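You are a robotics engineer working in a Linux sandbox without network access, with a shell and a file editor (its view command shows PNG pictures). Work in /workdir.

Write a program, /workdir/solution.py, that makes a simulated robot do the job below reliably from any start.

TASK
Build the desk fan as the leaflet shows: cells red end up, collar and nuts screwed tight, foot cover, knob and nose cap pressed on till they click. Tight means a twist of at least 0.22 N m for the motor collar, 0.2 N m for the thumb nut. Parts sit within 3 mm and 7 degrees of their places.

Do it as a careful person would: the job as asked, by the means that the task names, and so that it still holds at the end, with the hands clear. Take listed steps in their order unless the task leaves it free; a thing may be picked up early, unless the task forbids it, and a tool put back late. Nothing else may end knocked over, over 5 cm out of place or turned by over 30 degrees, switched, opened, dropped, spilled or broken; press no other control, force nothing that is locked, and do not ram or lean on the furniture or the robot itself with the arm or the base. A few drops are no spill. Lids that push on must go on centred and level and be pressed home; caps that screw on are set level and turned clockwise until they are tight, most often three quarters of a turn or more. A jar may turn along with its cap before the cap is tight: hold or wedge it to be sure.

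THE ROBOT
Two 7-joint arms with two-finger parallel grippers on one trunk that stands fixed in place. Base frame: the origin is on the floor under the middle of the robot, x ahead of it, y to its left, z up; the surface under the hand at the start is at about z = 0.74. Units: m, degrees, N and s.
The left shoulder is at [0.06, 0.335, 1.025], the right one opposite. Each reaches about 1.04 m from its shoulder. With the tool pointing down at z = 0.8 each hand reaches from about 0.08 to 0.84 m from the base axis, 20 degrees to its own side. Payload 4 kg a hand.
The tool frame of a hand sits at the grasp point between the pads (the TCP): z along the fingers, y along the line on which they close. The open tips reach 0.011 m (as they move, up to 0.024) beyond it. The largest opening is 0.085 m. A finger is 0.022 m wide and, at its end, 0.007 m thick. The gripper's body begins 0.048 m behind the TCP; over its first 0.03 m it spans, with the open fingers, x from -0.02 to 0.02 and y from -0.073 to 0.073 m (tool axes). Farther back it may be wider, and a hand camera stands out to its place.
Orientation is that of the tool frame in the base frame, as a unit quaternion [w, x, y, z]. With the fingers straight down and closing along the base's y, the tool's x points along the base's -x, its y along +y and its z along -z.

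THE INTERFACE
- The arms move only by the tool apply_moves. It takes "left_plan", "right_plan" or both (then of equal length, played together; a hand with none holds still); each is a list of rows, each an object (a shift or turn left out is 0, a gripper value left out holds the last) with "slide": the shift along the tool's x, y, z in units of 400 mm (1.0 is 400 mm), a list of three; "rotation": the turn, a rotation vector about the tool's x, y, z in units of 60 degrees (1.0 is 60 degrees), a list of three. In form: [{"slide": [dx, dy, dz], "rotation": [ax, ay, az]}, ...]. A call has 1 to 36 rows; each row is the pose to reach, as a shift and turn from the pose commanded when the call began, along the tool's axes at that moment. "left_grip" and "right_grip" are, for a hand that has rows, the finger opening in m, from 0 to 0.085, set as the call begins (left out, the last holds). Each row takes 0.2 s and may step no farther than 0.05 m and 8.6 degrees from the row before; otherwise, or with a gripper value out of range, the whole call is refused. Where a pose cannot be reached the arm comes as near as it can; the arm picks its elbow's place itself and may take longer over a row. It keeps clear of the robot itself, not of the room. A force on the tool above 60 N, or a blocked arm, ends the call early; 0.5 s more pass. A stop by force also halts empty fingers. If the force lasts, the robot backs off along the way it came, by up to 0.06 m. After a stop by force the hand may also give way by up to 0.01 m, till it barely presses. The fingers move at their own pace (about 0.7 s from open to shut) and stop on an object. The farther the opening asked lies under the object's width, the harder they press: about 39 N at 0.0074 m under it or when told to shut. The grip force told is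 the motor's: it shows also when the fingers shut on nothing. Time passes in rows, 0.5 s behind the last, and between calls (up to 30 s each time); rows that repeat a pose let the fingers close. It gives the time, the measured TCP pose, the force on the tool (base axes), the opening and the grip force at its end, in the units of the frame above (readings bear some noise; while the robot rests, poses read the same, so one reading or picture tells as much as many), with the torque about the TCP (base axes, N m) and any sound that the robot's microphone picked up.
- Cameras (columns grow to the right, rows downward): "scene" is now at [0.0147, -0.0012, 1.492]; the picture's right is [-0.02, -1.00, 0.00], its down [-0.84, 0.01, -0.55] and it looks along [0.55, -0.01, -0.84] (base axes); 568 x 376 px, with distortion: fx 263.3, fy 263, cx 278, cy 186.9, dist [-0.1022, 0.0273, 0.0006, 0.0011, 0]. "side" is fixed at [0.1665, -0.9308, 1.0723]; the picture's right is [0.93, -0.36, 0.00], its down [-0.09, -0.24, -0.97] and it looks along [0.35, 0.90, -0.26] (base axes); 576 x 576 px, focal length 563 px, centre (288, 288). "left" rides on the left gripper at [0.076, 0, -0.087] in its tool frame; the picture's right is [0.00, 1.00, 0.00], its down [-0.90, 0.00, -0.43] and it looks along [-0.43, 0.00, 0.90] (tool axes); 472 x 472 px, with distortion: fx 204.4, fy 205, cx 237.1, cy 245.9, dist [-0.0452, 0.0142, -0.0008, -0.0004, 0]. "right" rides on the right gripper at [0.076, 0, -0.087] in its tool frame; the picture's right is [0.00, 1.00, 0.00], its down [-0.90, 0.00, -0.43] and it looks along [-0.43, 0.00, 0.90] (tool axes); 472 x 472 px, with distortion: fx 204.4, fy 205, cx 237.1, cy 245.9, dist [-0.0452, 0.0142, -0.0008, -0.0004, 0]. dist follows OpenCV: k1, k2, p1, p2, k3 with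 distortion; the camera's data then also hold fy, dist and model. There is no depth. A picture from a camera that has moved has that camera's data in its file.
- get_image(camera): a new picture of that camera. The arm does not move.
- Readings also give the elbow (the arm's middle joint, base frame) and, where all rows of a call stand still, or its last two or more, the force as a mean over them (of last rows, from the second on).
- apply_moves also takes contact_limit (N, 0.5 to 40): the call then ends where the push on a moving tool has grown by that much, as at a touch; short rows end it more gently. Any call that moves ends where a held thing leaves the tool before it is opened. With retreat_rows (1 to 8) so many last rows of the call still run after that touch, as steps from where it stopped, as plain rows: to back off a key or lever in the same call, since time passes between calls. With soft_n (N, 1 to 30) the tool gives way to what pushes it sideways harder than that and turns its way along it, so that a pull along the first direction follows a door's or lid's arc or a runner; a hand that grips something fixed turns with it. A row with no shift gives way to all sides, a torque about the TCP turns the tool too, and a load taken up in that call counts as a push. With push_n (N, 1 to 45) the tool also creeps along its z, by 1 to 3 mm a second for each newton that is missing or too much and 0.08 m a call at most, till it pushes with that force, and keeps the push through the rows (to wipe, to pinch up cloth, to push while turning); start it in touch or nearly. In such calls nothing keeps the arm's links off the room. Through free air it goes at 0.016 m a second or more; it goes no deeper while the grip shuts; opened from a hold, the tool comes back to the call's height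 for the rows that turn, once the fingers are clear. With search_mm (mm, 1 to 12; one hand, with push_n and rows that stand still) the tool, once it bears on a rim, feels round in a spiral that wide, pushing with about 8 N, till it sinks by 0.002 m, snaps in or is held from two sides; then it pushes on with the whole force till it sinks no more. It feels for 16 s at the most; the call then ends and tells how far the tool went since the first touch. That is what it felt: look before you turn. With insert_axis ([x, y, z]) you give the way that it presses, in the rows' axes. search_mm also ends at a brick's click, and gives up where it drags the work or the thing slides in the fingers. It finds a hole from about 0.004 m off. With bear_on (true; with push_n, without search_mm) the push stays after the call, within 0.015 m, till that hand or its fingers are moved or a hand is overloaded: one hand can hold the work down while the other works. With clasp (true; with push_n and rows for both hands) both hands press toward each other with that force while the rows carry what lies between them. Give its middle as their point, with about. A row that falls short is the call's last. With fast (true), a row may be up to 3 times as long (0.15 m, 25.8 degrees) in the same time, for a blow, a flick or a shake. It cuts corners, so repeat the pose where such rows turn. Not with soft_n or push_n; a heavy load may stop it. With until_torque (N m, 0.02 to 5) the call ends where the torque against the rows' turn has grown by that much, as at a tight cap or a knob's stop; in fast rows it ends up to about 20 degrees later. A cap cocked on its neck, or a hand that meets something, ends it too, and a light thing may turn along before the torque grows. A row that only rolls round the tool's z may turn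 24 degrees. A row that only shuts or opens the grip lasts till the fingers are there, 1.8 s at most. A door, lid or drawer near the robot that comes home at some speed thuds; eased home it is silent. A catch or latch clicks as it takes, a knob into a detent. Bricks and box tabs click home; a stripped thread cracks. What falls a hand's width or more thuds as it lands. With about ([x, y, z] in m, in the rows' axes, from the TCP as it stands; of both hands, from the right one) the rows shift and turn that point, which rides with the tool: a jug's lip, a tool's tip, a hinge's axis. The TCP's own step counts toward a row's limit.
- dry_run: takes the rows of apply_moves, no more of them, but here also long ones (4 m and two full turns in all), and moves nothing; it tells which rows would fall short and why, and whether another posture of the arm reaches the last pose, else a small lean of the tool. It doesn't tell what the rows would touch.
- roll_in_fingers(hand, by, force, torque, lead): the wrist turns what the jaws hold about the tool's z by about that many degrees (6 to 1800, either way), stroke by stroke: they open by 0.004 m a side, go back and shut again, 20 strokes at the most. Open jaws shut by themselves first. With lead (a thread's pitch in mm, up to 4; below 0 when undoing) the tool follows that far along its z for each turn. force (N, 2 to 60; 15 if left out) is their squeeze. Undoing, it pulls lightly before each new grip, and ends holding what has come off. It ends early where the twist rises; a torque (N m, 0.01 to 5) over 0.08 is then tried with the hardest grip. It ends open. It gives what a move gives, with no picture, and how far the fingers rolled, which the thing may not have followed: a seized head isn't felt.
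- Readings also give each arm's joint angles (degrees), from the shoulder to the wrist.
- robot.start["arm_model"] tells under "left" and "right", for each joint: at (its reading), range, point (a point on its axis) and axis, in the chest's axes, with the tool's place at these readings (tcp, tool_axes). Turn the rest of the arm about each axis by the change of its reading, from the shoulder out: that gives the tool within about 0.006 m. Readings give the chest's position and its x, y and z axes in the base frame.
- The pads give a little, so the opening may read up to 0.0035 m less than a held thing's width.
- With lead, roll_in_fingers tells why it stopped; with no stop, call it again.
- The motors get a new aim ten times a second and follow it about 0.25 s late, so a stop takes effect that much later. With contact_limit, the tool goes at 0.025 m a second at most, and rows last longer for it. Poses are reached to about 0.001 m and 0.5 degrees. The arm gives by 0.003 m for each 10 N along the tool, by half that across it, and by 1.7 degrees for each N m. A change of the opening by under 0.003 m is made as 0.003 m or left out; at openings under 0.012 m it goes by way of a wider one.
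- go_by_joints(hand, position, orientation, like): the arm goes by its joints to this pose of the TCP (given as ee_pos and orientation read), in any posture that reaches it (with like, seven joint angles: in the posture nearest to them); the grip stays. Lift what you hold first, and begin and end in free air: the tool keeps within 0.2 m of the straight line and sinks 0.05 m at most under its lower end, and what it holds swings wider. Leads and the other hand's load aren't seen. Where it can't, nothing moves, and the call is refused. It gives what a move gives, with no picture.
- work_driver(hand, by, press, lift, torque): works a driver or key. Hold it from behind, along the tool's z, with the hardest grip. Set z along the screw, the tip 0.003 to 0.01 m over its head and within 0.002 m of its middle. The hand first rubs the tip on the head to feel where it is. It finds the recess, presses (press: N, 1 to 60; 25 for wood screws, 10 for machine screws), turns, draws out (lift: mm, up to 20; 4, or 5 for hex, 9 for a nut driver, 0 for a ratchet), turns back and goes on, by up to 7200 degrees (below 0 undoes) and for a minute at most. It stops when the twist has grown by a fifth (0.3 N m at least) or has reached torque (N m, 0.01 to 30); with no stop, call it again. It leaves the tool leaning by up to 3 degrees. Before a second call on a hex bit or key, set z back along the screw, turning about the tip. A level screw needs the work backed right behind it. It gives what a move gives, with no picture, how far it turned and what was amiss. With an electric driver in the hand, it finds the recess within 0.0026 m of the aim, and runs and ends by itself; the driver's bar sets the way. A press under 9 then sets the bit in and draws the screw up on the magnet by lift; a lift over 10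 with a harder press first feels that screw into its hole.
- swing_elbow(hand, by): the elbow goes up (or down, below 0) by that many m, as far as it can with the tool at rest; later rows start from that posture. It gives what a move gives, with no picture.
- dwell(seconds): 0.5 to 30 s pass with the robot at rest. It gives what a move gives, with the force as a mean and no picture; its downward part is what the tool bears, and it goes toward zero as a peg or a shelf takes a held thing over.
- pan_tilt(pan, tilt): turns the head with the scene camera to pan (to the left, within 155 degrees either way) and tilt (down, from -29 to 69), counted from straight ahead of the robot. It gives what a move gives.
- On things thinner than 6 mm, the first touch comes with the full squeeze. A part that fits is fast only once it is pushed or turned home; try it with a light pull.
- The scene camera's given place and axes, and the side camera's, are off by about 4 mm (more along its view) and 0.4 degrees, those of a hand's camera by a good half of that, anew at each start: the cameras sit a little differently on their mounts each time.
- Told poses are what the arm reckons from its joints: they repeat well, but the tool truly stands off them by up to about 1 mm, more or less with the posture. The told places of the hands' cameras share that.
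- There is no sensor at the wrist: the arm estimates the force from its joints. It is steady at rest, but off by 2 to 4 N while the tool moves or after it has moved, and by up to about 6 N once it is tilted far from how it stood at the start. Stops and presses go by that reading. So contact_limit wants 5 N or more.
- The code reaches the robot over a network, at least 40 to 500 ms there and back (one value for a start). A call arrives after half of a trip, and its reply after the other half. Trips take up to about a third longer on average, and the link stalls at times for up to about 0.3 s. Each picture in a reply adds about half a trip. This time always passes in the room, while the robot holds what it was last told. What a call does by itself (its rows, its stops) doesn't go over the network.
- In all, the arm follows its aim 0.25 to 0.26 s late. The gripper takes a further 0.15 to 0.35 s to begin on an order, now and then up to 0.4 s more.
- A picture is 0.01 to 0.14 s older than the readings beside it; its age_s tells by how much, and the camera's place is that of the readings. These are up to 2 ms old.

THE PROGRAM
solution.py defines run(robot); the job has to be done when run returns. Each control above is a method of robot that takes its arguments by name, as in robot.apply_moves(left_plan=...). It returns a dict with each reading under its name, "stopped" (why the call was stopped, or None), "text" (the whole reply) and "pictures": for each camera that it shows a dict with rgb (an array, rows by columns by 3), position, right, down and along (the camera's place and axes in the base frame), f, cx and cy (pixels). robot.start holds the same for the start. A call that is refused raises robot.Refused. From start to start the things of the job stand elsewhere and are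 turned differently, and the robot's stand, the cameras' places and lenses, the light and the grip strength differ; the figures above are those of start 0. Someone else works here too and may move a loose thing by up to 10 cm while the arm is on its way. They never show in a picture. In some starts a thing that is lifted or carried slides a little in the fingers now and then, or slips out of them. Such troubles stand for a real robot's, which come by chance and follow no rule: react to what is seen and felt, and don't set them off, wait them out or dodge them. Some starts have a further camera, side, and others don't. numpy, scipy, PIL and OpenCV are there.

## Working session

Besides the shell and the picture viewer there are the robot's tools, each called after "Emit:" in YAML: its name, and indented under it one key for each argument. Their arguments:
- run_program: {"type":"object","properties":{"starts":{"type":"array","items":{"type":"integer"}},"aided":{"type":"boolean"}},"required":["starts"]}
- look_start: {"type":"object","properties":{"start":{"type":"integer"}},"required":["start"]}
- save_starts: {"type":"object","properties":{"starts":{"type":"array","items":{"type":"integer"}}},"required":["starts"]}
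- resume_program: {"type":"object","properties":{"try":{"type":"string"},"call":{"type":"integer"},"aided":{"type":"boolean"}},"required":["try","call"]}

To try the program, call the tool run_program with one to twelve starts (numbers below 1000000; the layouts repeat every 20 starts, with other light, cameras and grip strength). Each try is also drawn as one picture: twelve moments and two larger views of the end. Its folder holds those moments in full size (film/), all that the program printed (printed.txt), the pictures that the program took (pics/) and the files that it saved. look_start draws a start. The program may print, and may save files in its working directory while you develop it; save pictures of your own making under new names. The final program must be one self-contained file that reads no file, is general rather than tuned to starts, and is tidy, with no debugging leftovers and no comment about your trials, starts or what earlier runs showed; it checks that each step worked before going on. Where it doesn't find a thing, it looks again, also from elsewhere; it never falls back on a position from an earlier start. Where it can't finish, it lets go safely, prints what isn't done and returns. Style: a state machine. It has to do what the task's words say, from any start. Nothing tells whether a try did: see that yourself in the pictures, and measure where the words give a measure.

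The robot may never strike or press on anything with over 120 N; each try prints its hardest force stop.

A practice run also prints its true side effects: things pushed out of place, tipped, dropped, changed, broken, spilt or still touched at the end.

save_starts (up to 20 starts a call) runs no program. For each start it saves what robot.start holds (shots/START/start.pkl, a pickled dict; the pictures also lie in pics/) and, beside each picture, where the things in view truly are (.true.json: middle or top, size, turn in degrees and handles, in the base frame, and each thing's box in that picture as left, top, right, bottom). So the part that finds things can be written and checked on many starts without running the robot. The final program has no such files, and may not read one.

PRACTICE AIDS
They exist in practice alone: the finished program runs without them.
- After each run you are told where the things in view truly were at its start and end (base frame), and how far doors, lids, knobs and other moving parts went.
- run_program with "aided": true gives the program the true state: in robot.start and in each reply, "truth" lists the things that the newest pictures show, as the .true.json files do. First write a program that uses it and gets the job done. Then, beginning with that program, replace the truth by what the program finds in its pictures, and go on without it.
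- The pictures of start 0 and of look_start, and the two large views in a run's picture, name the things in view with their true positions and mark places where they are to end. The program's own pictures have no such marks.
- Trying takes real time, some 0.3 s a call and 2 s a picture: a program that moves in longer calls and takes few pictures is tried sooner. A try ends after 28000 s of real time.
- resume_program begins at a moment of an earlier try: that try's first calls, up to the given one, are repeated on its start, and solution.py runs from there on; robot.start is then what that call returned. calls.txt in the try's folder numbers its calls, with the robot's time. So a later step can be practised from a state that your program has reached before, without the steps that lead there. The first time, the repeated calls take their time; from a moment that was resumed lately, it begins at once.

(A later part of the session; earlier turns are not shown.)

```bash
cd /workdir && wc -l src/*.py && cat src/a_geometry.py src/b_shapes.py
```

```text
  241 src/a_geometry.py
  142 src/b_shapes.py
  294 src/c_vision.py
  260 src/d_bench.py
  228 src/e_arm.py
  140 src/f_plan.py
  351 src/g_machine.py
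   86 src/z_dev.py
 1742 total
"""Builds the desk fan of the leaflet with a two-armed robot.

The program keeps a model of the bench made of boxes and tubes, fits it to the hand cameras' pictures,
and takes each part through the states LOOK, PLAN, PICK, CARRY, FIT and CHECK. A part that was moved,
slipped or fell goes to SEARCH, and is set upright by PUT_DOWN if it needs that.
Poses are 4 x 4 matrices in the robot's base frame. Shapes are written in mm, all else is in m and degrees.
"""
import functools
import itertools
from dataclasses import dataclass

import cv2
import numpy as np
from scipy.ndimage import gaussian_filter1d, maximum_filter1d
from scipy.spatial import cKDTree
from scipy.spatial.transform import Rotation

MM = 0.001
X, Y, Z = np.eye(3)


# ---------------------------------------------------------------- poses

def turn(axis, degrees=1.0):
    return cv2.Rodrigues(np.radians(degrees) * np.asarray(axis, float))[0]


def turn_of(matrix):
    """The rotation vector of a rotation matrix, in degrees."""
    return Rotation.from_matrix(matrix).as_rotvec(degrees=True)


def frame(origin=(0, 0, 0), axes=np.eye(3)):
    pose = np.eye(4)
    pose[:3, :3], pose[:3, 3] = axes, origin
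    return pose


def inverse(pose):
    return frame(-pose[:3, :3].T @ pose[:3, 3], pose[:3, :3].T)


def apply(pose, points):
    return np.asarray(points) @ pose[:3, :3].T + pose[:3, 3]


def shifted(pose, shift):
    return frame(pose[:3, 3] + shift, pose[:3, :3])


def turned(pose, rotation, about):
    return frame(about + rotation @ (pose[:3, 3] - about), rotation @ pose[:3, :3])


def norm(vector):
    return np.linalg.norm(vector, axis=-1)


def unit(vector):
    return vector / np.maximum(norm(vector), 1e-12)[..., None]


def angle(a, b):
    return np.degrees(np.arccos(np.clip(np.sum(unit(a) * unit(b), axis=-1), -1, 1)))


def swing(a, b):
    """The shortest rotation that takes direction a to direction b."""
    axis = np.cross(a, b)
    return turn(unit(axis) if norm(axis) > 1e-9 else X, angle(a, b))


def heading(degrees):
    return turn(Z, degrees)[:, 0]


def bearing(vector):
    return np.degrees(np.arctan2(vector[1], vector[0]))


def wrap(degrees):
    return (degrees + 180) % 360 - 180


def spaced(low, high, gap):
    return np.linspace(low, high, max(2, int(np.ceil((high - low) / gap)) + 1))


# ---------------------------------------------------------------- solids

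SKIN = 0.25 * MM    # solids are this much smaller to a ray, so that they do not hide their own edges
CLOUD_GAP = 4 * MM


def segment(a, b):
    """Points along an edge, each followed by the edge's direction."""
    along = spaced(0, 1, min(0.25, 2 * MM / norm(b - a)))[1:-1, None]
    return np.hstack([a + along * (b - a), np.tile(unit(b - a), (len(along), 1))])


class Box:
    """edges names what shows in a picture: t the top, s the sides, b the bottom."""

    def __init__(self, x, y, z, colour=None, edges=''):
        self.low, self.high = np.sort(np.array([x, y, z], float) * MM).T
        self.colour, self.edges = colour, edges
        self.corners = np.array(list(itertools.product(*zip(self.low, self.high))))

    def hit(self, eye, rays):
        a, b = (self.low + SKIN - eye) / rays, (self.high - SKIN - eye) / rays
        near, far = np.minimum(a, b).max(axis=1), np.maximum(a, b).min(axis=1)
        return np.where((near < far) & (near > 0), near, np.inf)

    def outline(self, eye):
        pairs = {'b': ((0, 2), (2, 6), (6, 4), (4, 0)), 't': ((1, 3), (3, 7), (7, 5), (5, 1)),
                 's': ((0, 1), (2, 3), (4, 5), (6, 7))}
        return [segment(self.corners[i], self.corners[j]) for edge in self.edges for i, j in pairs[edge]]

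    def cloud(self):
        grid = np.stack(np.meshgrid(*map(spaced, self.low, self.high, [CLOUD_GAP] * 3)), -1).reshape(-1, 3)
        return grid[(np.isclose(grid, self.low) | np.isclose(grid, self.high)).any(axis=1)]


class Tube:
    """An upright cylinder. edges as for Box, and i the bore's top edge, u its bottom edge."""

    def __init__(self, z, radius, bore=0, colour=None, edges='', at=(0, 0)):
        self.at, self.z = np.array(at) * MM, np.array(z) * MM
        self.radius, self.bore = radius * MM, bore * MM
        self.colour, self.edges = colour, edges
        self.corners = np.vstack([self.circle(self.radius, height, np.inf)[:, :3] for height in self.z])

    def circle(self, radius, height, gap):
        a = np.linspace(0, 2 * np.pi, max(16, int(2 * np.pi * radius / gap)), endpoint=False)
        c, s = np.cos(a), np.sin(a)
        return np.column_stack([self.at[0] + radius * c, self.at[1] + radius * s, height + 0 * a, -s, c, 0 * a])

    def hit(self, eye, rays):
        offset = eye[:2] - self.at
        a, b = rays[:, 0] ** 2 + rays[:, 1] ** 2, rays[:, :2] @ offset

        def span(radius):
            root = np.sqrt(np.maximum(b * b - a * (offset @ offset - radius ** 2), 0))
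            return (-b - root) / a, (-b + root) / a

        low, high = (self.z[0] + SKIN - eye[2]) / rays[:, 2], (self.z[1] - SKIN - eye[2]) / rays[:, 2]
        near, far = span(self.radius - SKIN)
        near, far = np.maximum(near, np.minimum(low, high)), np.minimum(far, np.maximum(low, high))
        if self.bore:
            first, last = span(self.bore + SKIN)
            near = np.where((first <= near) & (near < last), last, near)
        return np.where((near < far) & (near > 0), near, np.inf)

    def outline(self, eye):
        circles = {'t': (self.radius, self.z[1]), 'b': (self.radius, self.z[0]),
                   'i': (self.bore, self.z[1]), 'u': (self.bore, self.z[0])}
        lines = [self.circle(*circles[edge], 2 * MM) for edge in self.edges if edge != 's']
        offset = eye[:2] - self.at
        if 's' in self.edges and norm(offset) > self.radius:
            half = np.degrees(np.arccos(self.radius / norm(offset)))
            for side in (-half, half):
                point = self.at + self.radius * heading(bearing(offset) + side)[:2]
                lines.append(segment(np.append(point, self.z[0]), np.append(point, self.z[1])))
        return lines

    def cloud(self):
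        walls = [(r, z) for z in spaced(*self.z, CLOUD_GAP) for r in {self.radius, self.bore or self.radius}]
        faces = [(r, z) for z in self.z for r in spaced(self.bore, self.radius, CLOUD_GAP)[:-1]]
        return np.vstack([self.circle(r, z, CLOUD_GAP)[:, :3] for r, z in walls + faces])


class Shape:
    """Solids in one frame. The open ones (grids, blades) are in a hand's way but hide nothing."""

    def __init__(self, *solids, open_solids=()):
        self.solids, self.open_solids = solids, open_solids
        self.corners = np.vstack([solid.corners for solid in (*solids, *open_solids)])
        self.middle = (self.corners.min(axis=0) + self.corners.max(axis=0)) / 2
        self.radius = norm(self.corners - self.middle).max()
        self._cloud = None

    @property
    def cloud(self):
        if self._cloud is None:
            self._cloud = np.vstack([solid.cloud() for solid in (*self.solids, *self.open_solids)])
        return self._cloud

    def hits(self, pose, eye, rays, solids=None):
        """For each solid and each ray from the eye, how far away the ray meets it."""
        eye, rays = apply(inverse(pose), eye), rays @ pose[:3, :3] + 1e-12
        return np.array([solid.hit(eye, rays) for solid in solids or self.solids])


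@dataclass(eq=False)
class Body:
    shape: Shape
    pose: np.ndarray = None

    @property
    def middle(self):
        return apply(self.pose, self.shape.middle)


def first_hit(bodies, eye, rays):
    """How far each ray goes before it meets one of the bodies."""
    distance = np.full(len(rays), np.inf)
    for body in bodies:
        offset = body.middle - eye
        near = offset @ offset - np.maximum(rays @ offset, 0) ** 2 < body.shape.radius ** 2
        if near.any():
            distance[near] = np.minimum(distance[near], body.shape.hits(body.pose, eye, rays[near]).min(axis=0))
    return distance


class Skyline:
    """The uppermost points of a cloud, and the floor under them."""

    def __init__(self, cloud, floor=None):
        cloud = cloud[np.argsort(-cloud[:, 2])]
        cells = np.round(cloud[:, :2] / (2.5 * MM)).astype(int) @ (1, 4000)
        self.points, self.floor = cloud[np.unique(cells, return_index=True)[1]], floor
        self.x, self.y = self.points[:, 0].copy(), self.points[:, 1].copy()

    def rise(self, pose, boxes):
        """How far boxes in the pose's frame have to rise to be over it all; below zero if they are."""
        corners = apply(pose, np.where(np.array(list(itertools.product((0, 1), repeat=3)))[:, None], boxes[:, 1], boxes[:, 0]))
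        rise = (self.floor(corners) - corners[..., 2]).max() if self.floor else -1.0
        up = pose[2, :3] + 1e-9
        for box, low, high in zip(boxes, corners.min(axis=0), corners.max(axis=0)):
            under = self.points[(self.x > low[0]) & (self.x < high[0]) & (self.y > low[1]) & (self.y < high[1])]
            if len(under) and under[:, 2].max() - low[2] > rise:
                ends = (box[:, None] - (under - pose[:3, 3]) @ pose[:3, :3]) / up
                enter, leave = ends.min(axis=0).max(axis=1), ends.max(axis=0).min(axis=1)
                rise = max(rise, -enter[enter < leave].min(initial=1.0))
        return rise


def solid_boxes(shape, gap):
    """Boxes round a shape's solids, as low and high corners."""
    return np.array([[solid.corners.min(axis=0) - gap * (1 - Z), solid.corners.max(axis=0) + gap * (1 - Z)]
                     for solid in (*shape.solids, *shape.open_solids)])


# ---------------------------------------------------------------- the things on the bench

CORNERS = [(-59.7, 59.7), (59.7, 59.7), (59.7, -59.7), (-59.7, -59.7)]
FOOT_X = -105

# The base's and the jig's origin is on the table under the fan's axis.
BASE = Shape(
    Tube((5, 17), 75, 71, 'teal', 'ti'), Tube((5, 25), 18.75, 14.5, 'teal', 'ti'), Tube((5, 10), 26, 0, 'teal'),
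    Box((-125, -85), (-58, 58), (5, 17), 'teal', 't'), Box((-85, -73), (-25, 25), (5, 17), 'teal'),
    Box((FOOT_X - 13.6, FOOT_X + 13.6), (-15.6, 15.6), (17, 29), 'teal', 't'),
    *[Tube((17, 31), 16, 9.5, 'teal', 't', at=(FOOT_X, y)) for y in (-36, 36)],
    *[Tube((5, 17), 9.5, 0, 'teal', 't', at=at) for at in CORNERS],
    *[Tube((17, 97), 2.5, at=at) for at in CORNERS],
    open_solids=[Tube((8, 10), 71, 26)])
JIG = Shape(
    Box((-140, 92), (-95, 95), (0, 5), 'red', 't'),
    Box((-138, -126), (-45, 45), (5, 16), 'red'), Box((76, 90), (-19, 19), (5, 16), 'red'),
    *[Box(x, (side * y[0], side * y[1]), (5, 16), 'red')
      for x, y in (((-120, -90), (59, 71)), ((-19, 19), (76, 90))) for side in (-1, 1)])
TRAY_FLOOR = 4 * MM
TRAY_HALF = np.array([149, 145]) * MM
TRAY = Shape(*[Box((side * 146, side * 149), (-145, 145), (0, 10), 'tray') for side in (-1, 1)],
             *[Box((-149, 149), (side * 142, side * 145), (0, 10), 'tray') for side in (-1, 1)])
TRAY_OUTLINE = Shape(Box((-149, 149), (-145, 145), (0, 9), 'tray', 't'))
LEAFLET_WIDTH, LEAFLET_LEAN = 0.42, 25
LEAFLET = Shape(Box((0, 3), (-220, 220), (0, 300), 'white'))
CELL_HOLDER = Shape(Tube((0, 18), 12, 9.5, 'tray'))


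@dataclass
class Grip:
    """A way to take a part: the pads close across width at centre and reach depth beyond it, if they can."""
    centre: tuple
    width: float
    depth: tuple            # the least and the best
    across: tuple = None    # the closing direction; any across the part's axis if None
    fits: bool = True       # whether the part may go into its seat in this grip

    def __post_init__(self):
        self.centre, self.width, self.depth = np.array(self.centre) * MM, self.width * MM, np.array(self.depth) * MM


@dataclass(eq=False)
class Kind:
    """A part's origin is the middle of its underside, its z is up when it is in its seat."""
    name: str
    shape: Shape
    grips: list
    seats: list         # in the base's frame
    entry: float        # this far above the seat the part meets the seat's rim or pin
    joint: str = 'slide'
    symmetry: int = 0   # the part looks alike after a turn of so many degrees; 0 for any turn
    mark: int = 0       # the solid by whose colour it is searched for
    reversible: bool = False
    catch: float = 0    # this far above the seat its thread or its catch begins
    hole: tuple = None  # height and radius of a hole along its axis that shows at that end only

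    def __post_init__(self):
        self.seats, self.entry, self.catch = np.array(self.seats) * MM, self.entry * MM, self.catch * MM


def lugs(height, colour, edges):
    return [Tube((0, height), 9, 3.15, colour, edges, at=at) for at in CORNERS]


MOTOR = Kind('motor', Shape(Tube((22, 26), 5, 0, 'brass', 'ts'), Tube((0, 22), 14, 0, 'steel', 'tsb'),
                            Tube((26, 56), 2.4, 0, 'steel', 's')),
             [Grip((0, 0, 18), 28, (1, 9))], [(0, 0, 10)], 15)
COLLAR = Kind('motor collar', Shape(Tube((11, 14), 24, 8.6, 'dark', 'tis'), Tube((0, 11), 24, 19.5, 'dark', 'sbu')),
              [Grip((0, 0, 8), 48, (0, 6))], [(0, 0, 19.5)], 6, 'screw', catch=3)
SWITCH = Kind('speed switch', Shape(Box((-10, 10), (-12, 12), (0, 56), 'dark', 'tsb'), Tube((56, 80), 2.3, 0, None, 's')),
              [Grip((0, 0, 42), 20, (2, 12), X), Grip((0, 0, 42), 24, (2, 12), Y)], [(FOOT_X, 0, 18)], 11, symmetry=180)
CELL = Kind('cell', Shape(Tube((18, 64), 9, 0, 'blue', 'ts'), Tube((0, 18), 9), Tube((64, 64.7), 7.5, 4, 'red', 't')),
            [Grip((0, 0, 48), 18, (2, 12))], [(FOOT_X, 36, 18), (FOOT_X, -36, 18)], 13)
COVER = Kind('foot cover', Shape(Box((-20, 20), (-58, 58), (0, 69), 'white', 'tsb')),
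             [Grip((0, 0, 57), 40, (2, 14), X)]
             + [Grip((0, 44, z), 40, (4, 14), X, False) for z in (14, 55)]
             + [Grip((x, 48, 34.5), 69, (4, 12), Z, False) for x in (-10, 10)],
             [(FOOT_X, 0, 17)], 14, 'click', catch=3, symmetry=180, hole=(69, 3.5))
KNOB = Kind('speed knob', Shape(Tube((8, 13), 11, 0, 'teal', 'ts'), Tube((0, 8), 11, 2.6, 'teal', 'sbu')),
            [Grip((0, 0, 7), 22, (1, 5))], [(FOOT_X, 0, 88)], 10, 'click', catch=3, hole=(0, 2.6))
ROTOR = Kind('rotor', Shape(Tube((0, 21), 14, 2.7, 'white', 'ti'), open_solids=[Tube((0, 13), 62, 14, 'white')]),
             [Grip((0, 0, 18), 28, (0, 4))], [(0, 0, 36)], 30)
CAP = Kind('nose cap', Shape(Tube((0, 7.5), 12, 2.6, 'dark', 'sbu'), Tube((7.5, 10.5), 10.5, 0, 'dark'),
                             Tube((10.5, 13), 6.5, 0, 'dark')),
           [Grip((0, 0, 5), 24, (0, 4))], [(0, 0, 58)], 8, 'click', catch=2, hole=(0, 2.6))
DRUM = Kind('drum', Shape(Tube((0, 56), 75, 70, 'teal', 'tib'), *lugs(56, 'teal', 'tis')),
            [Grip((*72.5 * heading(a)[:2], 46), 5, (2, 12), heading(a))
             for a in (0, -15, 15)],
            [(0, 0, 17)], 80, symmetry=90, reversible=True)
GUARD = Kind('front guard', Shape(Tube((3, 14), 18, 0, 'teal', 't'), Tube((0, 3), 75, 70, 'white', 'ti'),
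                                  *lugs(3, 'white', 'ti'), open_solids=[Tube((0, 3), 70)]),
             [Grip((0, 0, 9), 36, (0, 5))], [(0, 0, 73)], 24, symmetry=90)
BUSH = Kind('bush', Shape(Tube((0, 7.2), 8, 2.9, 'orange', 'tsbiu')),
            [Grip((0, 0, 4), 16, (0, 3))], [(*at, 76) for at in CORNERS], 21, reversible=True)
NUT = Kind('thumb nut', Shape(Tube((0, 12), 12.5, 2.8, 'dark', 'tsbiu')),
           [Grip((0, 0, 8), 25, (0, 5))], [(*at, 84) for at in CORNERS], 13, 'screw', catch=13)

LEAFLET_ORDER = [MOTOR, COLLAR, SWITCH, CELL, COVER, KNOB, ROTOR, CAP, DRUM, GUARD, BUSH, NUT]


# ---------------------------------------------------------------- the hand

PAD_HALF = 11 * MM
CAMERA = np.array([76, 0, -87]) * MM


def fingertip(opening):
    """How far the fingertips reach beyond the TCP: they swing on links as they close."""
    return 0.011 + (np.sqrt(0.0573 ** 2 - (opening / 2 - 0.0046) ** 2) - 0.043) * 0.915


def finger_spans(opening, tip):
    """The x, y and z spans of one finger's pad, back and links, in mm."""
    half, tip = opening / 2 / MM, tip / MM
    return [((-11, 11), (half, half + 7), (tip - 38, tip)),
            ((-11, 11), (half, half + 13.5), (tip - 45, tip - 7)),
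            ((-19, 19), (half - 3, half + 34), (tip - 55, tip - 40)),
            ((-19, 19), (half - 8, min(76, half + 47)), (tip - 70, tip - 55))]


PALM = [((-20, 20), (-76, 76), (-100, -55)), ((-20, 20), (-25, 25), (-55, -47))]
WRIST = [((-56, 40), (-40, 40), (-200, -80)), ((40, 99), (-14, 14), (-120, -84)),
         ((33, 82), (-46, 46), (-167, -138)), ((-48, 48), (-48, 48), (-360, -200))]


def hand_shape(opening):
    """What of the hand shows in its camera's pictures."""
    fingers = [Box(x, np.multiply(side, y), z) for x, y, z in finger_spans(opening, fingertip(opening)) for side in (-1, 1)]
    return Shape(*fingers, *[Box(*spans) for spans in PALM])


@functools.lru_cache(256)
def hand_boxes(width, opening, gap):
    """Boxes, as low and high corners, round the hand while it closes from opening to width."""
    fingers = np.array(finger_spans(opening, fingertip(width or opening))).transpose(0, 2, 1) * MM
    fingers += gap * np.array([Y - X, X + Y])
    fingers[:, 0, 1] -= gap + (opening - width) / 2 - 1.5 * MM * (width > 0)
    rest = np.array(PALM + WRIST).transpose(0, 2, 1) * MM + gap * np.array([-X - Y, X + Y])
    return np.concatenate([fingers, np.sort(fingers * (1, -1, 1), axis=1), rest])
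```

```bash
cd /workdir && cat src/c_vision.py src/d_bench.py
```

```text
# ---------------------------------------------------------------- pictures

# For each colour the mean and the spread of log(red/green), log(blue/green) and log(brightness),
# all counted from the table top's.
COLOURS = {
    'table': [((0, 0, -0.1), (0.028, 0.03, 0.3))],
    'tray': [((0.135, -0.155, 0.15), (0.03, 0.04, 0.4))],
    'dark': [((0.08, 0.01, -0.6), (0.035, 0.055, 0.24)), ((0.08, -0.04, -1.1), (0.07, 0.1, 0.35)),
             ((-0.3, -0.35, -0.65), (0.1, 0.1, 0.35))],
    'grey': [((0.08, 0.03, -0.1), (0.032, 0.04, 0.13))],
    'white': [((0.06, 0.04, 0.55), (0.04, 0.045, 0.25))],
    'teal': [((-0.32, -0.08, 0), (0.1, 0.05, 0.6))],
    'orange': [((0.68, -0.5, -0.1), (0.16, 0.14, 0.5))],
    'red': [((0.68, 0, -0.2), (0.2, 0.11, 0.45))],
    'blue': [((-0.35, 0.42, -0.5), (0.12, 0.12, 0.45))],
    'brass': [((0.28, -0.68, -0.2), (0.09, 0.2, 0.6))],
}
OTHER_COLOUR = 2.0
HOLE_CONTRAST = 0.08


def tones(rgb):
    smooth = cv2.GaussianBlur(rgb, (0, 0), 0.8) + 4
    red, green, blue = np.log(smooth).transpose(2, 0, 1)
    return np.dstack([red - green, blue - green, np.log(smooth.mean(axis=2))])


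class Camera:
    """One camera's lens, and what is learnt about it: how it really sits and how it shows the table top."""

    def __init__(self, picture):
        self.matrix = np.array([[picture['f'], 0, picture['cx']], [0, picture.get('fy', picture['f']), picture['cy']], [0, 0, 1]])
        self.distortion = np.array(picture.get('dist', np.zeros(5)), float)
        self.height, self.width = picture['rgb'].shape[:2]
        pixels = np.stack(np.meshgrid(np.arange(self.width), np.arange(self.height)), -1).astype(float)
        flat = cv2.undistortPointsIter(pixels.reshape(-1, 1, 2), self.matrix, self.distortion, None, None, (3, 20, 1e-6))
        self.rays = unit(np.dstack([flat.reshape(pixels.shape), np.ones(pixels.shape[:2])]))
        self.mount_error = np.eye(4)
        self.table_tone = np.array([-0.05, 0.01, np.log(120)])


class View:
    """A picture. Its methods take and give points in the base frame."""

    def __init__(self, camera, picture, fingers=None):
        self.camera, self.fingers = camera, fingers
        self.rgb = picture['rgb'].astype(np.float32)
        u, _, v = np.linalg.svd(np.array([picture['right'], picture['down'], picture['along']]).T)
        self.told = frame(picture['position'], u @ v)
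        self.tones = tones(self.rgb)
        self.shares = None

    @property
    def pose(self):
        return self.told @ self.camera.mount_error

    @property
    def eye(self):
        return self.pose[:3, 3]

    def project(self, points):
        local = apply(inverse(self.pose), np.reshape(points, (-1, 3)))
        x, y = np.clip(local[:, :2] / np.maximum(local[:, 2:], 1e-3), -2, 2).T
        k1, k2, p1, p2, k3 = self.camera.distortion
        r = x * x + y * y
        scale = 1 + r * (k1 + r * (k2 + r * k3))
        bent = np.column_stack([x * scale + 2 * p1 * x * y + p2 * (r + 2 * x * x),
                                y * scale + 2 * p2 * x * y + p1 * (r + 2 * y * y)])
        return bent * np.diag(self.camera.matrix)[:2] + self.camera.matrix[:2, 2]

    def rays(self, rows, columns):
        return self.camera.rays[rows, columns].reshape(-1, 3) @ self.pose[:3, :3].T

    def shows(self, points, bodies=(), slack=0.5 * MM):
        """Which points lie in the picture with neither the fingers nor one of the bodies before them."""
        pixels, offsets = self.project(points), np.reshape(points, (-1, 3)) - self.eye
        inside = np.all((pixels > 6) & (pixels < [self.camera.width - 6, self.camera.height - 6]), axis=1)
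        return inside & (first_hit(self.blockers(bodies), self.eye, unit(offsets)) > norm(offsets) - slack)

    def blockers(self, bodies):
        return [*bodies, self.fingers] if self.fingers else bodies

    def share(self, colour):
        """For each pixel the chance that it shows this colour."""
        if self.shares is None:
            tone = self.tones - self.camera.table_tone.astype(np.float32)
            likely = {name: sum(np.exp(-0.5 * np.sum(((tone - np.float32(mean)) / np.float32(spread)) ** 2, axis=2))
                                / np.float32(np.prod(spread)) for mean, spread in modes)
                      for name, modes in COLOURS.items()}
            total = sum(likely.values()) + OTHER_COLOUR
            self.shares = {name: value / total for name, value in likely.items()}
            dark, grey, white = (self.shares[name] for name in ('dark', 'grey', 'white'))
            self.shares.update(dark=dark + grey, white=white + grey, steel=dark + grey + white + 0.6 * self.shares['tray'])
        return self.shares[colour]

    def learn_table(self, middle):
        """Takes the commonest tone round this point of the table as the table's."""
        points = level_grid(middle[:2] - (0.2, 0.35), middle[:2] + (0.15, 0.35), middle[2], 4 * MM)
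        seen = self.sample(self.tones, points).reshape(-1, 3)[self.shows(points)]
        for window in ((0.1, 0.11, 0.9), (0.05, 0.05, 0.4), (0.04, 0.04, 0.3)):
            alike = np.all(abs(seen - self.camera.table_tone) < window, axis=1)
            if alike.any():
                self.camera.table_tone = np.median(seen[alike], axis=0)
        self.shares = None

    def sample(self, image, points):
        pixels = self.project(points).astype(np.float32).reshape(*np.shape(points)[:2], 2)
        return cv2.remap(image, pixels[..., 0], pixels[..., 1], cv2.INTER_LINEAR)

    def find_edges(self, pixels, normals, reach):
        """How far along each normal the nearest edge lies, in pixels, and how clear it is."""
        steps = np.arange(-reach - 2, reach + 2.01, 0.5)
        profiles = 0
        for aside in (-1, 0, 1):
            line = (pixels + aside * normals[:, ::-1] * (1, -1))[:, None] + steps[:, None] * normals[:, None]
            line = line.astype(np.float32)
            profiles = profiles + cv2.remap(self.rgb, line[..., 0], line[..., 1], cv2.INTER_CUBIC, None, cv2.BORDER_REPLICATE)
        slope = norm(gaussian_filter1d(profiles / 3, 1.0, axis=1, order=1)) * 2
        peaks = (slope >= np.roll(slope, 1, axis=1)) & (slope > np.roll(slope, -1, axis=1)) & (abs(steps) <= reach)
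        merit = peaks * slope * np.exp(-0.5 * (steps / (0.6 * reach)) ** 2)
        best, rows = np.clip(merit.argmax(axis=1), 1, len(steps) - 2), np.arange(len(pixels))
        before, top, after = (slope[rows, best + k] for k in (-1, 0, 1))
        offsets = steps[best] + 0.25 * np.clip((before - after) / np.minimum(before - 2 * top + after, -1e-6), -1, 1)
        return offsets, np.clip((top - 4) / 14, 0, 1) * peaks.any(axis=1)


# ---------------------------------------------------------------- fitting a shape's edges to pictures

EDGE_NOISE = 0.7    # pixels
EDGE_COUNT = 80     # more edge points of one picture tell no more than so many


def measure_edges(view, bodies, others, reach):
    """For the bodies' edge points that show: the point, the pixels it crosses per m, the offset and its weight."""
    points, tangents = [], []
    for body in bodies:
        eye = apply(inverse(body.pose), view.eye)
        lines = np.vstack([line for solid in body.shape.solids for line in solid.outline(eye)])
        points.append(apply(body.pose, lines[:, :3]))
        tangents.append(lines[:, 3:] @ body.pose[:3, :3].T)
    points, tangents = np.vstack(points), np.vstack(tangents)
    shown = view.shows(points, [*bodies, *others])
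    points, tangents = points[shown], tangents[shown]
    if not len(points):
        return points, points, np.zeros(0), np.zeros(0)
    pixels = view.project(points)
    slopes = np.stack([view.project(points + 1e-5 * axis) - pixels for axis in (X, Y, Z)], axis=2) / 1e-5
    normals = unit(np.einsum('nij,nj->ni', slopes, tangents))[:, ::-1] * (1, -1)
    offsets, clearness = view.find_edges(pixels, normals, reach)
    return points, np.einsum('ni,nij->nj', normals, slopes), offsets, clearness / (1 + (offsets / (0.25 * reach)) ** 2)


def motion_rows(points, gradients, pivot):
    """How the edges' offsets change with a shift (m) and a turn (degrees) along the pivot frame's axes."""
    moments = np.radians(np.cross(points - pivot[:3, 3], gradients))
    return np.hstack([gradients @ pivot[:3, :3], moments @ pivot[:3, :3]])


def motion(step):
    return frame(step[:3], turn(step[3:]))


def fit(bodies, views, others, freedom, reaches=(4, 3, 2, 2, 1.5), axes=np.eye(3), camera=None):
    """The motion that lays the bodies' edges, moved as one, on those in the views.

    freedom says how far they may be off, in mm and degrees along axes. With camera its mount is fitted too.
    """
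    pivot = frame(bodies[0].middle, axes)
    spread = np.concatenate([np.multiply(freedom, [MM] * 3 + [1] * 3), [3 * MM] * 3 + [0.3] * 3])
    total, moved = np.zeros(12), np.eye(4)
    for reach in reaches:
        weight, pull = np.diag(spread ** -2), -total / spread ** 2
        for view in views:
            now = [Body(body.shape, moved @ body.pose) for body in bodies]
            points, gradients, offsets, trust = measure_edges(view, now, others, reach)
            rows = np.hstack([motion_rows(points, gradients, pivot),
                              -motion_rows(points, gradients, view.pose) * (view.camera is camera)])
            trust = trust * EDGE_COUNT / max(EDGE_COUNT, trust.sum()) / EDGE_NOISE ** 2
            weight += rows.T @ (rows * trust[:, None])
            pull += rows.T @ (trust * offsets)
        step = np.linalg.solve(weight, pull)
        total += step
        moved = pivot @ motion(total[:6]) @ inverse(pivot)
        if camera:
            camera.mount_error = camera.mount_error @ motion(step[6:])
    return moved


def edge_support(bodies, views, others):
    """The share of the bodies' edge points that have an edge under them, and how many points show."""
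    trust = np.concatenate([measure_edges(view, bodies, others, 2.5)[3] for view in views])
    return (trust.mean() if len(trust) else 0.0), len(trust)


# ---------------------------------------------------------------- matching a shape's colours to pictures

class Patch:
    """The pixels of a view round a point, on which a kind of part is tried in many poses."""

    def __init__(self, view, kind, point, radius, others):
        distance = norm(point - view.eye)
        corners = view.project(point + radius * np.array(list(itertools.product((-1, 1), repeat=3))))
        low = np.clip(corners.min(axis=0), 4, None).astype(int)
        high = np.clip(corners.max(axis=0), None, [view.camera.width - 4, view.camera.height - 4]).astype(int)
        high = np.maximum(high, low)
        stride = max(1, int(max(high - low) / 70))
        window = slice(low[1], high[1], stride), slice(low[0], high[0], stride)
        self.eye, self.rays, self.size = view.eye, view.rays(*window), view.rgb[window].shape[:2]
        self.shape, self.solids = kind.shape, (*kind.shape.solids, *kind.shape.open_solids)
        self.shares = np.array([view.share(solid.colour)[window].ravel() if solid.colour else np.full(len(self.rays), np.nan)
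                                for solid in self.solids])
        self.blocked = first_hit(view.blockers(others), self.eye, self.rays)
        own = self.solids[kind.mark].colour
        alike = [body for body in others if any(solid.colour == own for solid in body.shape.solids)]
        self.stray = self.shares[kind.mark] * (self.blocked > distance) * np.isinf(first_hit(alike, self.eye, self.rays))
        rim = max(1, round(min(0.4 * kind.shape.radius, 0.012) / distance * view.camera.matrix[0, 0] / stride))
        self.rim = cv2.getStructuringElement(cv2.MORPH_ELLIPSE, (2 * rim + 1, 2 * rim + 1))
        self.stride = stride

    def tally(self, pose):
        """The pixels that have the colour which the pose gives them, and those that it covers or should cover."""
        if not len(self.rays):
            return np.zeros(2)
        hits = self.shape.hits(pose, self.eye, self.rays, self.solids)
        nearest = hits.min(axis=0)
        covered = np.isfinite(nearest)
        shown = np.flatnonzero(nearest < self.blocked)
        shares = self.shares[hits[:, shown].argmin(axis=0), shown]
        around = cv2.dilate(covered.reshape(self.size).astype(np.uint8), self.rim).ravel() > covered
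        return np.array([np.nansum(shares), np.isfinite(shares).sum() + self.stray[around].sum()]) * self.stride ** 2


def colour_match(patches, pose):
    right, counted = sum(patch.tally(pose) for patch in patches)
    return right / (counted + 12 * len(patches))


def climb(patches, pose, kind, freedom):
    """The pose nearby that matches the colours best, moved only in the ways that freedom leaves open."""
    best = colour_match(patches, pose)
    sizes = [min(0.3 * kind.shape.radius, 0.008)] * 3 + [min(16, 0.5 / kind.shape.radius)] * 3
    steps = np.diag(sizes)[np.array(freedom) > 1]
    for scale, step, sign in itertools.product((1, 1, 0.5, 0.5, 0.25), steps, (1, -1)):
        for _ in range(4):
            pivot = frame(apply(pose, kind.shape.middle))
            tried = pivot @ motion(sign * scale * step) @ inverse(pivot) @ pose
            match = colour_match(patches, tried)
            if match < best + 0.002:
                break
            best, pose = match, tried
    return pose


def hole_shows(views, kind, pose):
    """1 if the views show the part's hole where the pose puts it, -1 if they show none there, 0 if they can't tell."""
    height, radius = kind.hole
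    normal = pose[:3, 2] * (1 if height else -1)
    ring = np.array([heading(a) for a in range(0, 360, 30)])
    points = apply(pose, (np.array([0.4, 2.6])[:, None, None] * radius * ring + height * Z) * MM)
    contrasts = [-np.subtract(*np.median(view.sample(view.tones[..., 2].copy(), points), axis=1)) for view in views
                 if angle(normal, view.eye - points[0, 0]) < 72 and view.shows(points).all()]
    return np.sign(max(contrasts) - HOLE_CONTRAST) if contrasts else 0


def top_view(views, colour, points, bodies=()):
    """For a grid of points the share of the colour in the views that show them, nan where none does."""
    total, count = np.zeros(points.shape[:2]), np.zeros(points.shape[:2])
    alike = [body for body in bodies if any(solid.colour == colour for solid in body.shape.solids)]
    for view in views:
        shown = view.shows(points, bodies)
        shown &= np.isinf(first_hit(alike, view.eye, unit(points.reshape(-1, 3) - view.eye)))
        shown = shown.reshape(count.shape)
        total += shown * np.sqrt(view.sample(view.share(colour), points))
        count += shown
    return (total / np.where(count, count, np.nan)) ** 2


def blobs(mask, points, least=0.0, bridged=0.0):
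    """The rectangles round a mask's blobs, the largest first; gaps are bridged and thin things left out."""
    mask = mask.astype(np.uint8)
    for operation, width in ((cv2.MORPH_CLOSE, bridged), (cv2.MORPH_OPEN, least)):
        size = round(width / norm(points[0, 1, :2] - points[0, 0, :2])) | 1
        mask = cv2.morphologyEx(mask, operation, cv2.getStructuringElement(cv2.MORPH_ELLIPSE, (size, size)))
    count, labels = cv2.connectedComponents(mask)
    found = [cv2.minAreaRect(points[labels == label][:, :2].astype(np.float32) / MM) for label in range(1, count)]
    found = [(np.array(middle) * MM, np.array(sides) * MM, yaw) for middle, sides, yaw in found]
    return sorted(found, key=lambda blob: -np.prod(blob[1]))


def level_grid(low, high, height, gap):
    x, y = np.meshgrid(np.arange(low[0], high[0], gap), np.arange(low[1], high[1], gap))
    return np.dstack([x, y, np.full(x.shape, height)])


# ---------------------------------------------------------------- the bench as far as it is known

TABLE_HEIGHT = 0.74
FIXED = 1e-4
LYING_FLAT = (4, 4, 0.3, 0.2, 0.2, 5)     # the freedom of a fit: mm and degrees
IN_JIG = (1.5, 1.5, 0.5, FIXED, FIXED, 0.5)
LEANING = (4, 4, 4, 8, 8, 8)
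LEAST_MERIT, GOOD_MERIT = 0.22, 0.42
NEARBY = 0.13


@dataclass(eq=False)
class Part(Body):
    """pose is None while the part is lost or in a hand."""
    kind: Kind = None
    seat: int = None                # the seat that it is in
    last_seen: np.ndarray = None
    disturbed: bool = False         # it may lie any way up
    tries: int = 0

    def place(self, pose):
        self.pose = pose
        if pose is not None:
            self.last_seen = self.middle


@dataclass
class Sighting:
    pose: np.ndarray
    freedom: tuple
    colour: float       # the share of its pixels that have the right colour
    edges: float        # the share of its edge points that have an edge under them
    count: int          # how many edge points show
    hole: int

    @property
    def merit(self):
        return self.colour * self.edges * (0.85 if self.freedom == LEANING else 1) * (1 + 0.15 * self.hole)


class Bench:
    def __init__(self):
        self.base, self.jig, self.tray = Body(BASE), Body(JIG), Body(TRAY)
        self.fixtures = []
        self.parts = [Part(kind.shape, kind=kind) for kind in LEAFLET_ORDER for _ in kind.seats]
        self.table = TABLE_HEIGHT
        self.outline = None     # of all that stood on the table at the start

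    def bodies(self, *without):
        return [body for body in (self.base, self.jig, self.tray, *self.fixtures, *self.parts)
                if body.pose is not None and body not in without]

    def assembly(self):
        return [self.base, *[part for part in self.parts if part.seat is not None]]

    def seat(self, kind, number):
        return self.base.pose @ frame(kind.seats[number])

    def cloud(self, *without):
        return np.vstack([apply(body.pose, body.shape.cloud) for body in self.bodies(*without)])

    def skyline(self, *without):
        return Skyline(self.cloud(*without), self.floor)

    def floor(self, points):
        """The height of the table or the tray under the points."""
        if self.tray.pose is None:
            return np.full(np.shape(points)[:-1], self.table)
        return self.table + TRAY_FLOOR * np.all(abs(apply(inverse(self.tray.pose), points)[..., :2]) < TRAY_HALF, axis=-1)

    def ground(self, low, high, gap, *without):
        """A grid of points on whatever is uppermost."""
        points = level_grid(low, high, self.table, gap)
        tops = np.full(points.shape[:2], 0.0)
        cloud = self.cloud(*without)
        cells = np.round((cloud[:, :2] - low) / gap).astype(int)
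        inside = np.all((cells >= 0) & (cells < tops.shape[::-1]), axis=1)
        np.maximum.at(tops, (cells[inside, 1], cells[inside, 0]), cloud[inside, 2])
        points[..., 2] = np.maximum(self.floor(points), cv2.morphologyEx(tops, cv2.MORPH_CLOSE, np.ones((3, 3))))
        return points

    def free_spots(self, part, radius, near):
        """A few spots of level floor with room for the part, each with a cost."""
        points = level_grid(self.outline.min(axis=0), self.outline.max(axis=0), 0, 0.01).reshape(-1, 3)
        points[:, 2] = self.floor(points)
        inside = np.array([cv2.pointPolygonTest(self.outline, tuple(point[:2]), True) for point in points])
        room = cKDTree(self.cloud(part)[:, :2]).query(points[:, :2])[0] - radius
        costs = 6 * norm((points - near)[:, :2]) + 25 * np.maximum(0, 0.04 - room)
        costs[(inside < 0.03) | (room < 8 * MM)] = np.inf
        spots = []
        while len(spots) < 6 and costs.min() < np.inf:
            spots.append((points[costs.argmin()], costs.min()))
            costs[norm(points - spots[-1][0]) < 0.05] = np.inf
        return spots

    def find_fixtures(self, view):
        """Finds the jig, the tray and the leaflet roughly in a view of the whole table; tells whether it did."""
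        view.learn_table(np.array([0.58, -0.05, self.table]))
        points = level_grid((0.2, -0.9), (1.1, 0.6), self.table + 5 * MM, 3 * MM)
        teal = points[top_view([view], 'teal', points) > 0.5]
        for body, colour in ((self.jig, 'red'), (self.tray, 'tray')):
            size = np.sort(np.ptp(body.shape.corners, axis=0)[:2])
            found = [frame([*middle, self.table], turn(Z, wrap(4 * yaw) / 4)) @ frame(-body.shape.middle * (1 - Z))
                     for middle, sides, yaw in blobs(top_view([view], colour, points) > 0.4, points, 6 * MM, 0.03)
                     if norm(np.sort(sides) - size) < 0.08]
            if body is self.jig:
                found = [pose for pose in found if np.sum(norm(teal - pose[:3, 3]) < 0.075) > 200]
            else:
                found = [pose for pose in found if norm(pose[:3, 3] - self.jig.pose[:3, 3]) < 0.5]
            if not found:
                return False
            body.pose = found[0]
        self.base.pose = self.jig.pose.copy()
        self.fixtures = [Body(LEAFLET, find_leaflet(view, self.jig.pose[:3, 3]))]
        return True

    def move_base(self, motion):
        for body in self.assembly():
            body.pose = motion @ body.pose

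    def fit_base(self, views, others=(), camera=None, freedom=IN_JIG, reaches=(3, 2, 2, 1.5)):
        loose = [body for body in self.bodies() if body not in self.assembly()]
        self.move_base(fit(self.assembly(), views, [*loose, *others], freedom, reaches, camera=camera))

    def sighting(self, part, pose, views, freedom=None, patches=None):
        """How well the views bear out the part in this pose, or in the one that its edges are fitted to."""
        others = self.bodies(part)
        if freedom:
            pose = fit([Body(part.shape, pose)], views, others, freedom, (5, 4, 3, 2, 2, 1.5)) @ pose
        body = Body(part.shape, pose)
        patches = patches or [Patch(view, part.kind, body.middle, 1.3 * part.shape.radius, others) for view in views]
        return Sighting(pose, freedom, colour_match(patches, pose), *edge_support([body], views, others),
                        hole_shows(views, part.kind, pose) if part.kind.hole else 0)

    def identify(self, part, point, views, upright=False):
        """The best sighting of the part, any way up, with its mark over this point of the ground."""
        kind, others = part.kind, self.bodies(part)
        mark = kind.shape.solids[kind.mark].corners.mean(axis=0)
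        reach = norm(kind.shape.corners - mark).max()
        patches = [Patch(view, kind, point + 0.4 * reach * Z, 1.15 * reach + 0.006, others) for view in views]
        trials = [(up, LYING_FLAT) for up in faces(kind)[:1 if upright else None]]
        if not upright and norm(self.cloud(part)[:, :2] - point[:2]).min() < reach:
            trials += [(up, LEANING) for up in faces(kind) + slants(kind)]
        found = []
        for up, freedom in trials:
            poses = []
            for yaw in np.arange(0, (kind.symmetry or 1) if abs(up[2]) == 1 else 360, min(15, 0.6 / kind.shape.radius)):
                axes = turn(Z, yaw) @ swing(up, Z)
                poses.append(frame(point - axes @ mark * (1, 1, 0) - (kind.shape.corners @ axes[2]).min() * Z, axes))
            best = max(poses, key=lambda pose: colour_match(patches, pose))
            if colour_match(patches, best) < 0.2:
                continue
            best = climb(patches, best, kind, freedom)
            if colour_match(patches, best) < 0.4:
                continue
            found.append(self.sighting(part, best, views, freedom, patches))
            if abs(up[2]) < 0.1 and not kind.reversible:
                other_way = turned(found[-1].pose, turn(best[:3, :3] @ up, 180), apply(found[-1].pose, kind.shape.middle))
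                found.append(self.sighting(part, other_way, views, freedom, patches))
        return max(found, key=lambda sighting: sighting.merit, default=None)

    def clues(self, part, views, low, high):
        """Points of the ground between low and high over which an unexplained blob may be the part's mark."""
        mark = part.shape.solids[part.kind.mark]
        size = np.sort(np.ptp(mark.corners, axis=0))
        hollow = getattr(mark, 'bore', 0) > 0.8 * size[2] / 2
        ground = self.ground(low, high, 2 * MM, part)
        found = []
        for height in {mark.corners[:, 2].mean(), min(np.ptp(part.shape.corners, axis=0)) / 2}:
            share = top_view(views, mark.colour, ground + height * Z, self.bodies(part))
            for least in (0.55, 0.25):
                for middle, sides, _ in blobs(share > least, ground, 0 if hollow else min(0.5 * size[0], 0.012)):
                    if 0.4 * size[1] < max(sides) + 2 * MM < 2.6 * part.shape.radius \
                            and all(norm(point[:2] - middle) > 0.5 * size[1] for point in found):
                        column, row = np.round((middle - low) / (2 * MM)).astype(int)
                        heights = ground[max(0, row - 2):row + 3, max(0, column - 2):column + 3, 2]
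                        found.append(np.append(middle, np.median(heights)))
        return found

    def search(self, part, views, low, high, upright=False):
        """All sightings of the part in the views, the best first."""
        found = [self.identify(part, point, views, upright) for point in self.clues(part, views, low, high)]
        found = sorted(filter(None, found), key=lambda sighting: -sighting.merit)
        middles = [apply(sighting.pose, part.shape.middle) for sighting in found]
        return [sighting for n, sighting in enumerate(found) if sighting.merit > LEAST_MERIT
                and all(norm(middles[n] - better) > part.shape.radius for better in middles[:n])]

    def take_stock(self, kind, views, low, high):
        """Finds the parts of a kind as they were laid out, and the holders that cells stand in."""
        missing = [part for part in self.parts if part.kind is kind and part.pose is None]
        found = self.search(missing[0], views, low, high, upright=kind is not COVER) if missing else []
        for part, sighting in zip(missing, found):
            part.place(sighting.pose)
            if kind is CELL:
                self.fixtures.append(Body(CELL_HOLDER, sighting.pose))

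    def locate(self, part, views):
        """Fits the part to the views where it was, or else looks for it round there; tells whether they show it."""
        found = []
        if part.pose is not None:
            found = [self.sighting(part, part.pose, views, LYING_FLAT if self.lies_flat(part) else LEANING)]
        if not found or found[0].merit < GOOD_MERIT or part.disturbed:
            low, high = part.last_seen[:2] - NEARBY, part.last_seen[:2] + NEARBY
            found += self.search(part, views, low, high, upright=not part.disturbed and part.pose[2, 2] > 0.99)
        best = max(found, default=None,
                   key=lambda sighting: sighting.merit - norm(apply(sighting.pose, part.shape.middle) - part.last_seen) * 2)
        part.place(best.pose if best and best.merit > LEAST_MERIT else None)
        return part.pose is not None

    def still_there(self, part, view, earlier):
        """Whether a new view shows the part where the earlier ones did; it is fitted to them all."""
        if self.sighting(part, part.pose, [view]).colour < 0.4:
            return False
        freedom = LYING_FLAT if self.lies_flat(part) else LEANING
        alone = self.sighting(part, part.pose, [view], freedom)
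        if norm(apply(alone.pose, part.shape.middle) - part.middle) > 3 * MM:
            return False
        part.place(self.sighting(part, part.pose, [view, *earlier], freedom).pose)
        return True

    def lies_flat(self, part):
        return abs(part.pose[2, :3]).max() > np.cos(np.radians(1.5))

    def check_neighbours(self, part, views):
        """Finds again those loose parts round the part that the views no longer show in their places."""
        for other in self.parts:
            if other is not part and other.seat is None and other.pose is not None \
                    and norm(other.middle - part.last_seen) < NEARBY + other.shape.radius:
                sighting = self.sighting(other, other.pose, views)
                if sighting.count > 40 and sighting.colour < 0.3 and not self.locate(other, views):
                    other.disturbed = True


def find_leaflet(view, jig):
    """The leaflet's pose, from the line behind the jig along which the table gives way to paper."""
    best, gap = (-np.inf, None), 4 * MM
    for yaw in range(-30, 31, 2):
        pose = frame(jig, turn(Z, yaw))
        points = apply(pose, level_grid((0.08, -0.4), (0.3, 0.4), 0, gap))
        paper = view.sample(view.tones[..., 2].copy(), points) > view.camera.table_tone[2] + 0.35
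        paper = cv2.blur(np.float32(paper & (view.sample(view.share('teal'), points) < 0.5)), (3, round(LEAFLET_WIDTH / gap)))
        step = paper[:, 4:] - paper[:, :-4]
        row, column = np.unravel_index(step.argmax(), step.shape)
        if step.max() > best[0]:
            best = step.max(), frame(points[row, column + 2], pose[:3, :3] @ turn(Y, LEAFLET_LEAN))
    return best[1]


def faces(kind):
    """The part's own directions that can point up when it lies flat."""
    ups = [Z] if kind.reversible else [Z, -Z]
    return ups + ([X, Y] if kind.symmetry == 180 else [X] if kind.shape.radius < 0.05 else [])


def slants(kind):
    """Those that may point up when it leans on something."""
    angles = (25, 60, 120, 155) if kind.shape.radius < 0.05 else (20,)
    return [turn(axis, a) @ Z for a in angles for axis in ((X, Y) if kind.symmetry == 180 else (Y,))]
```

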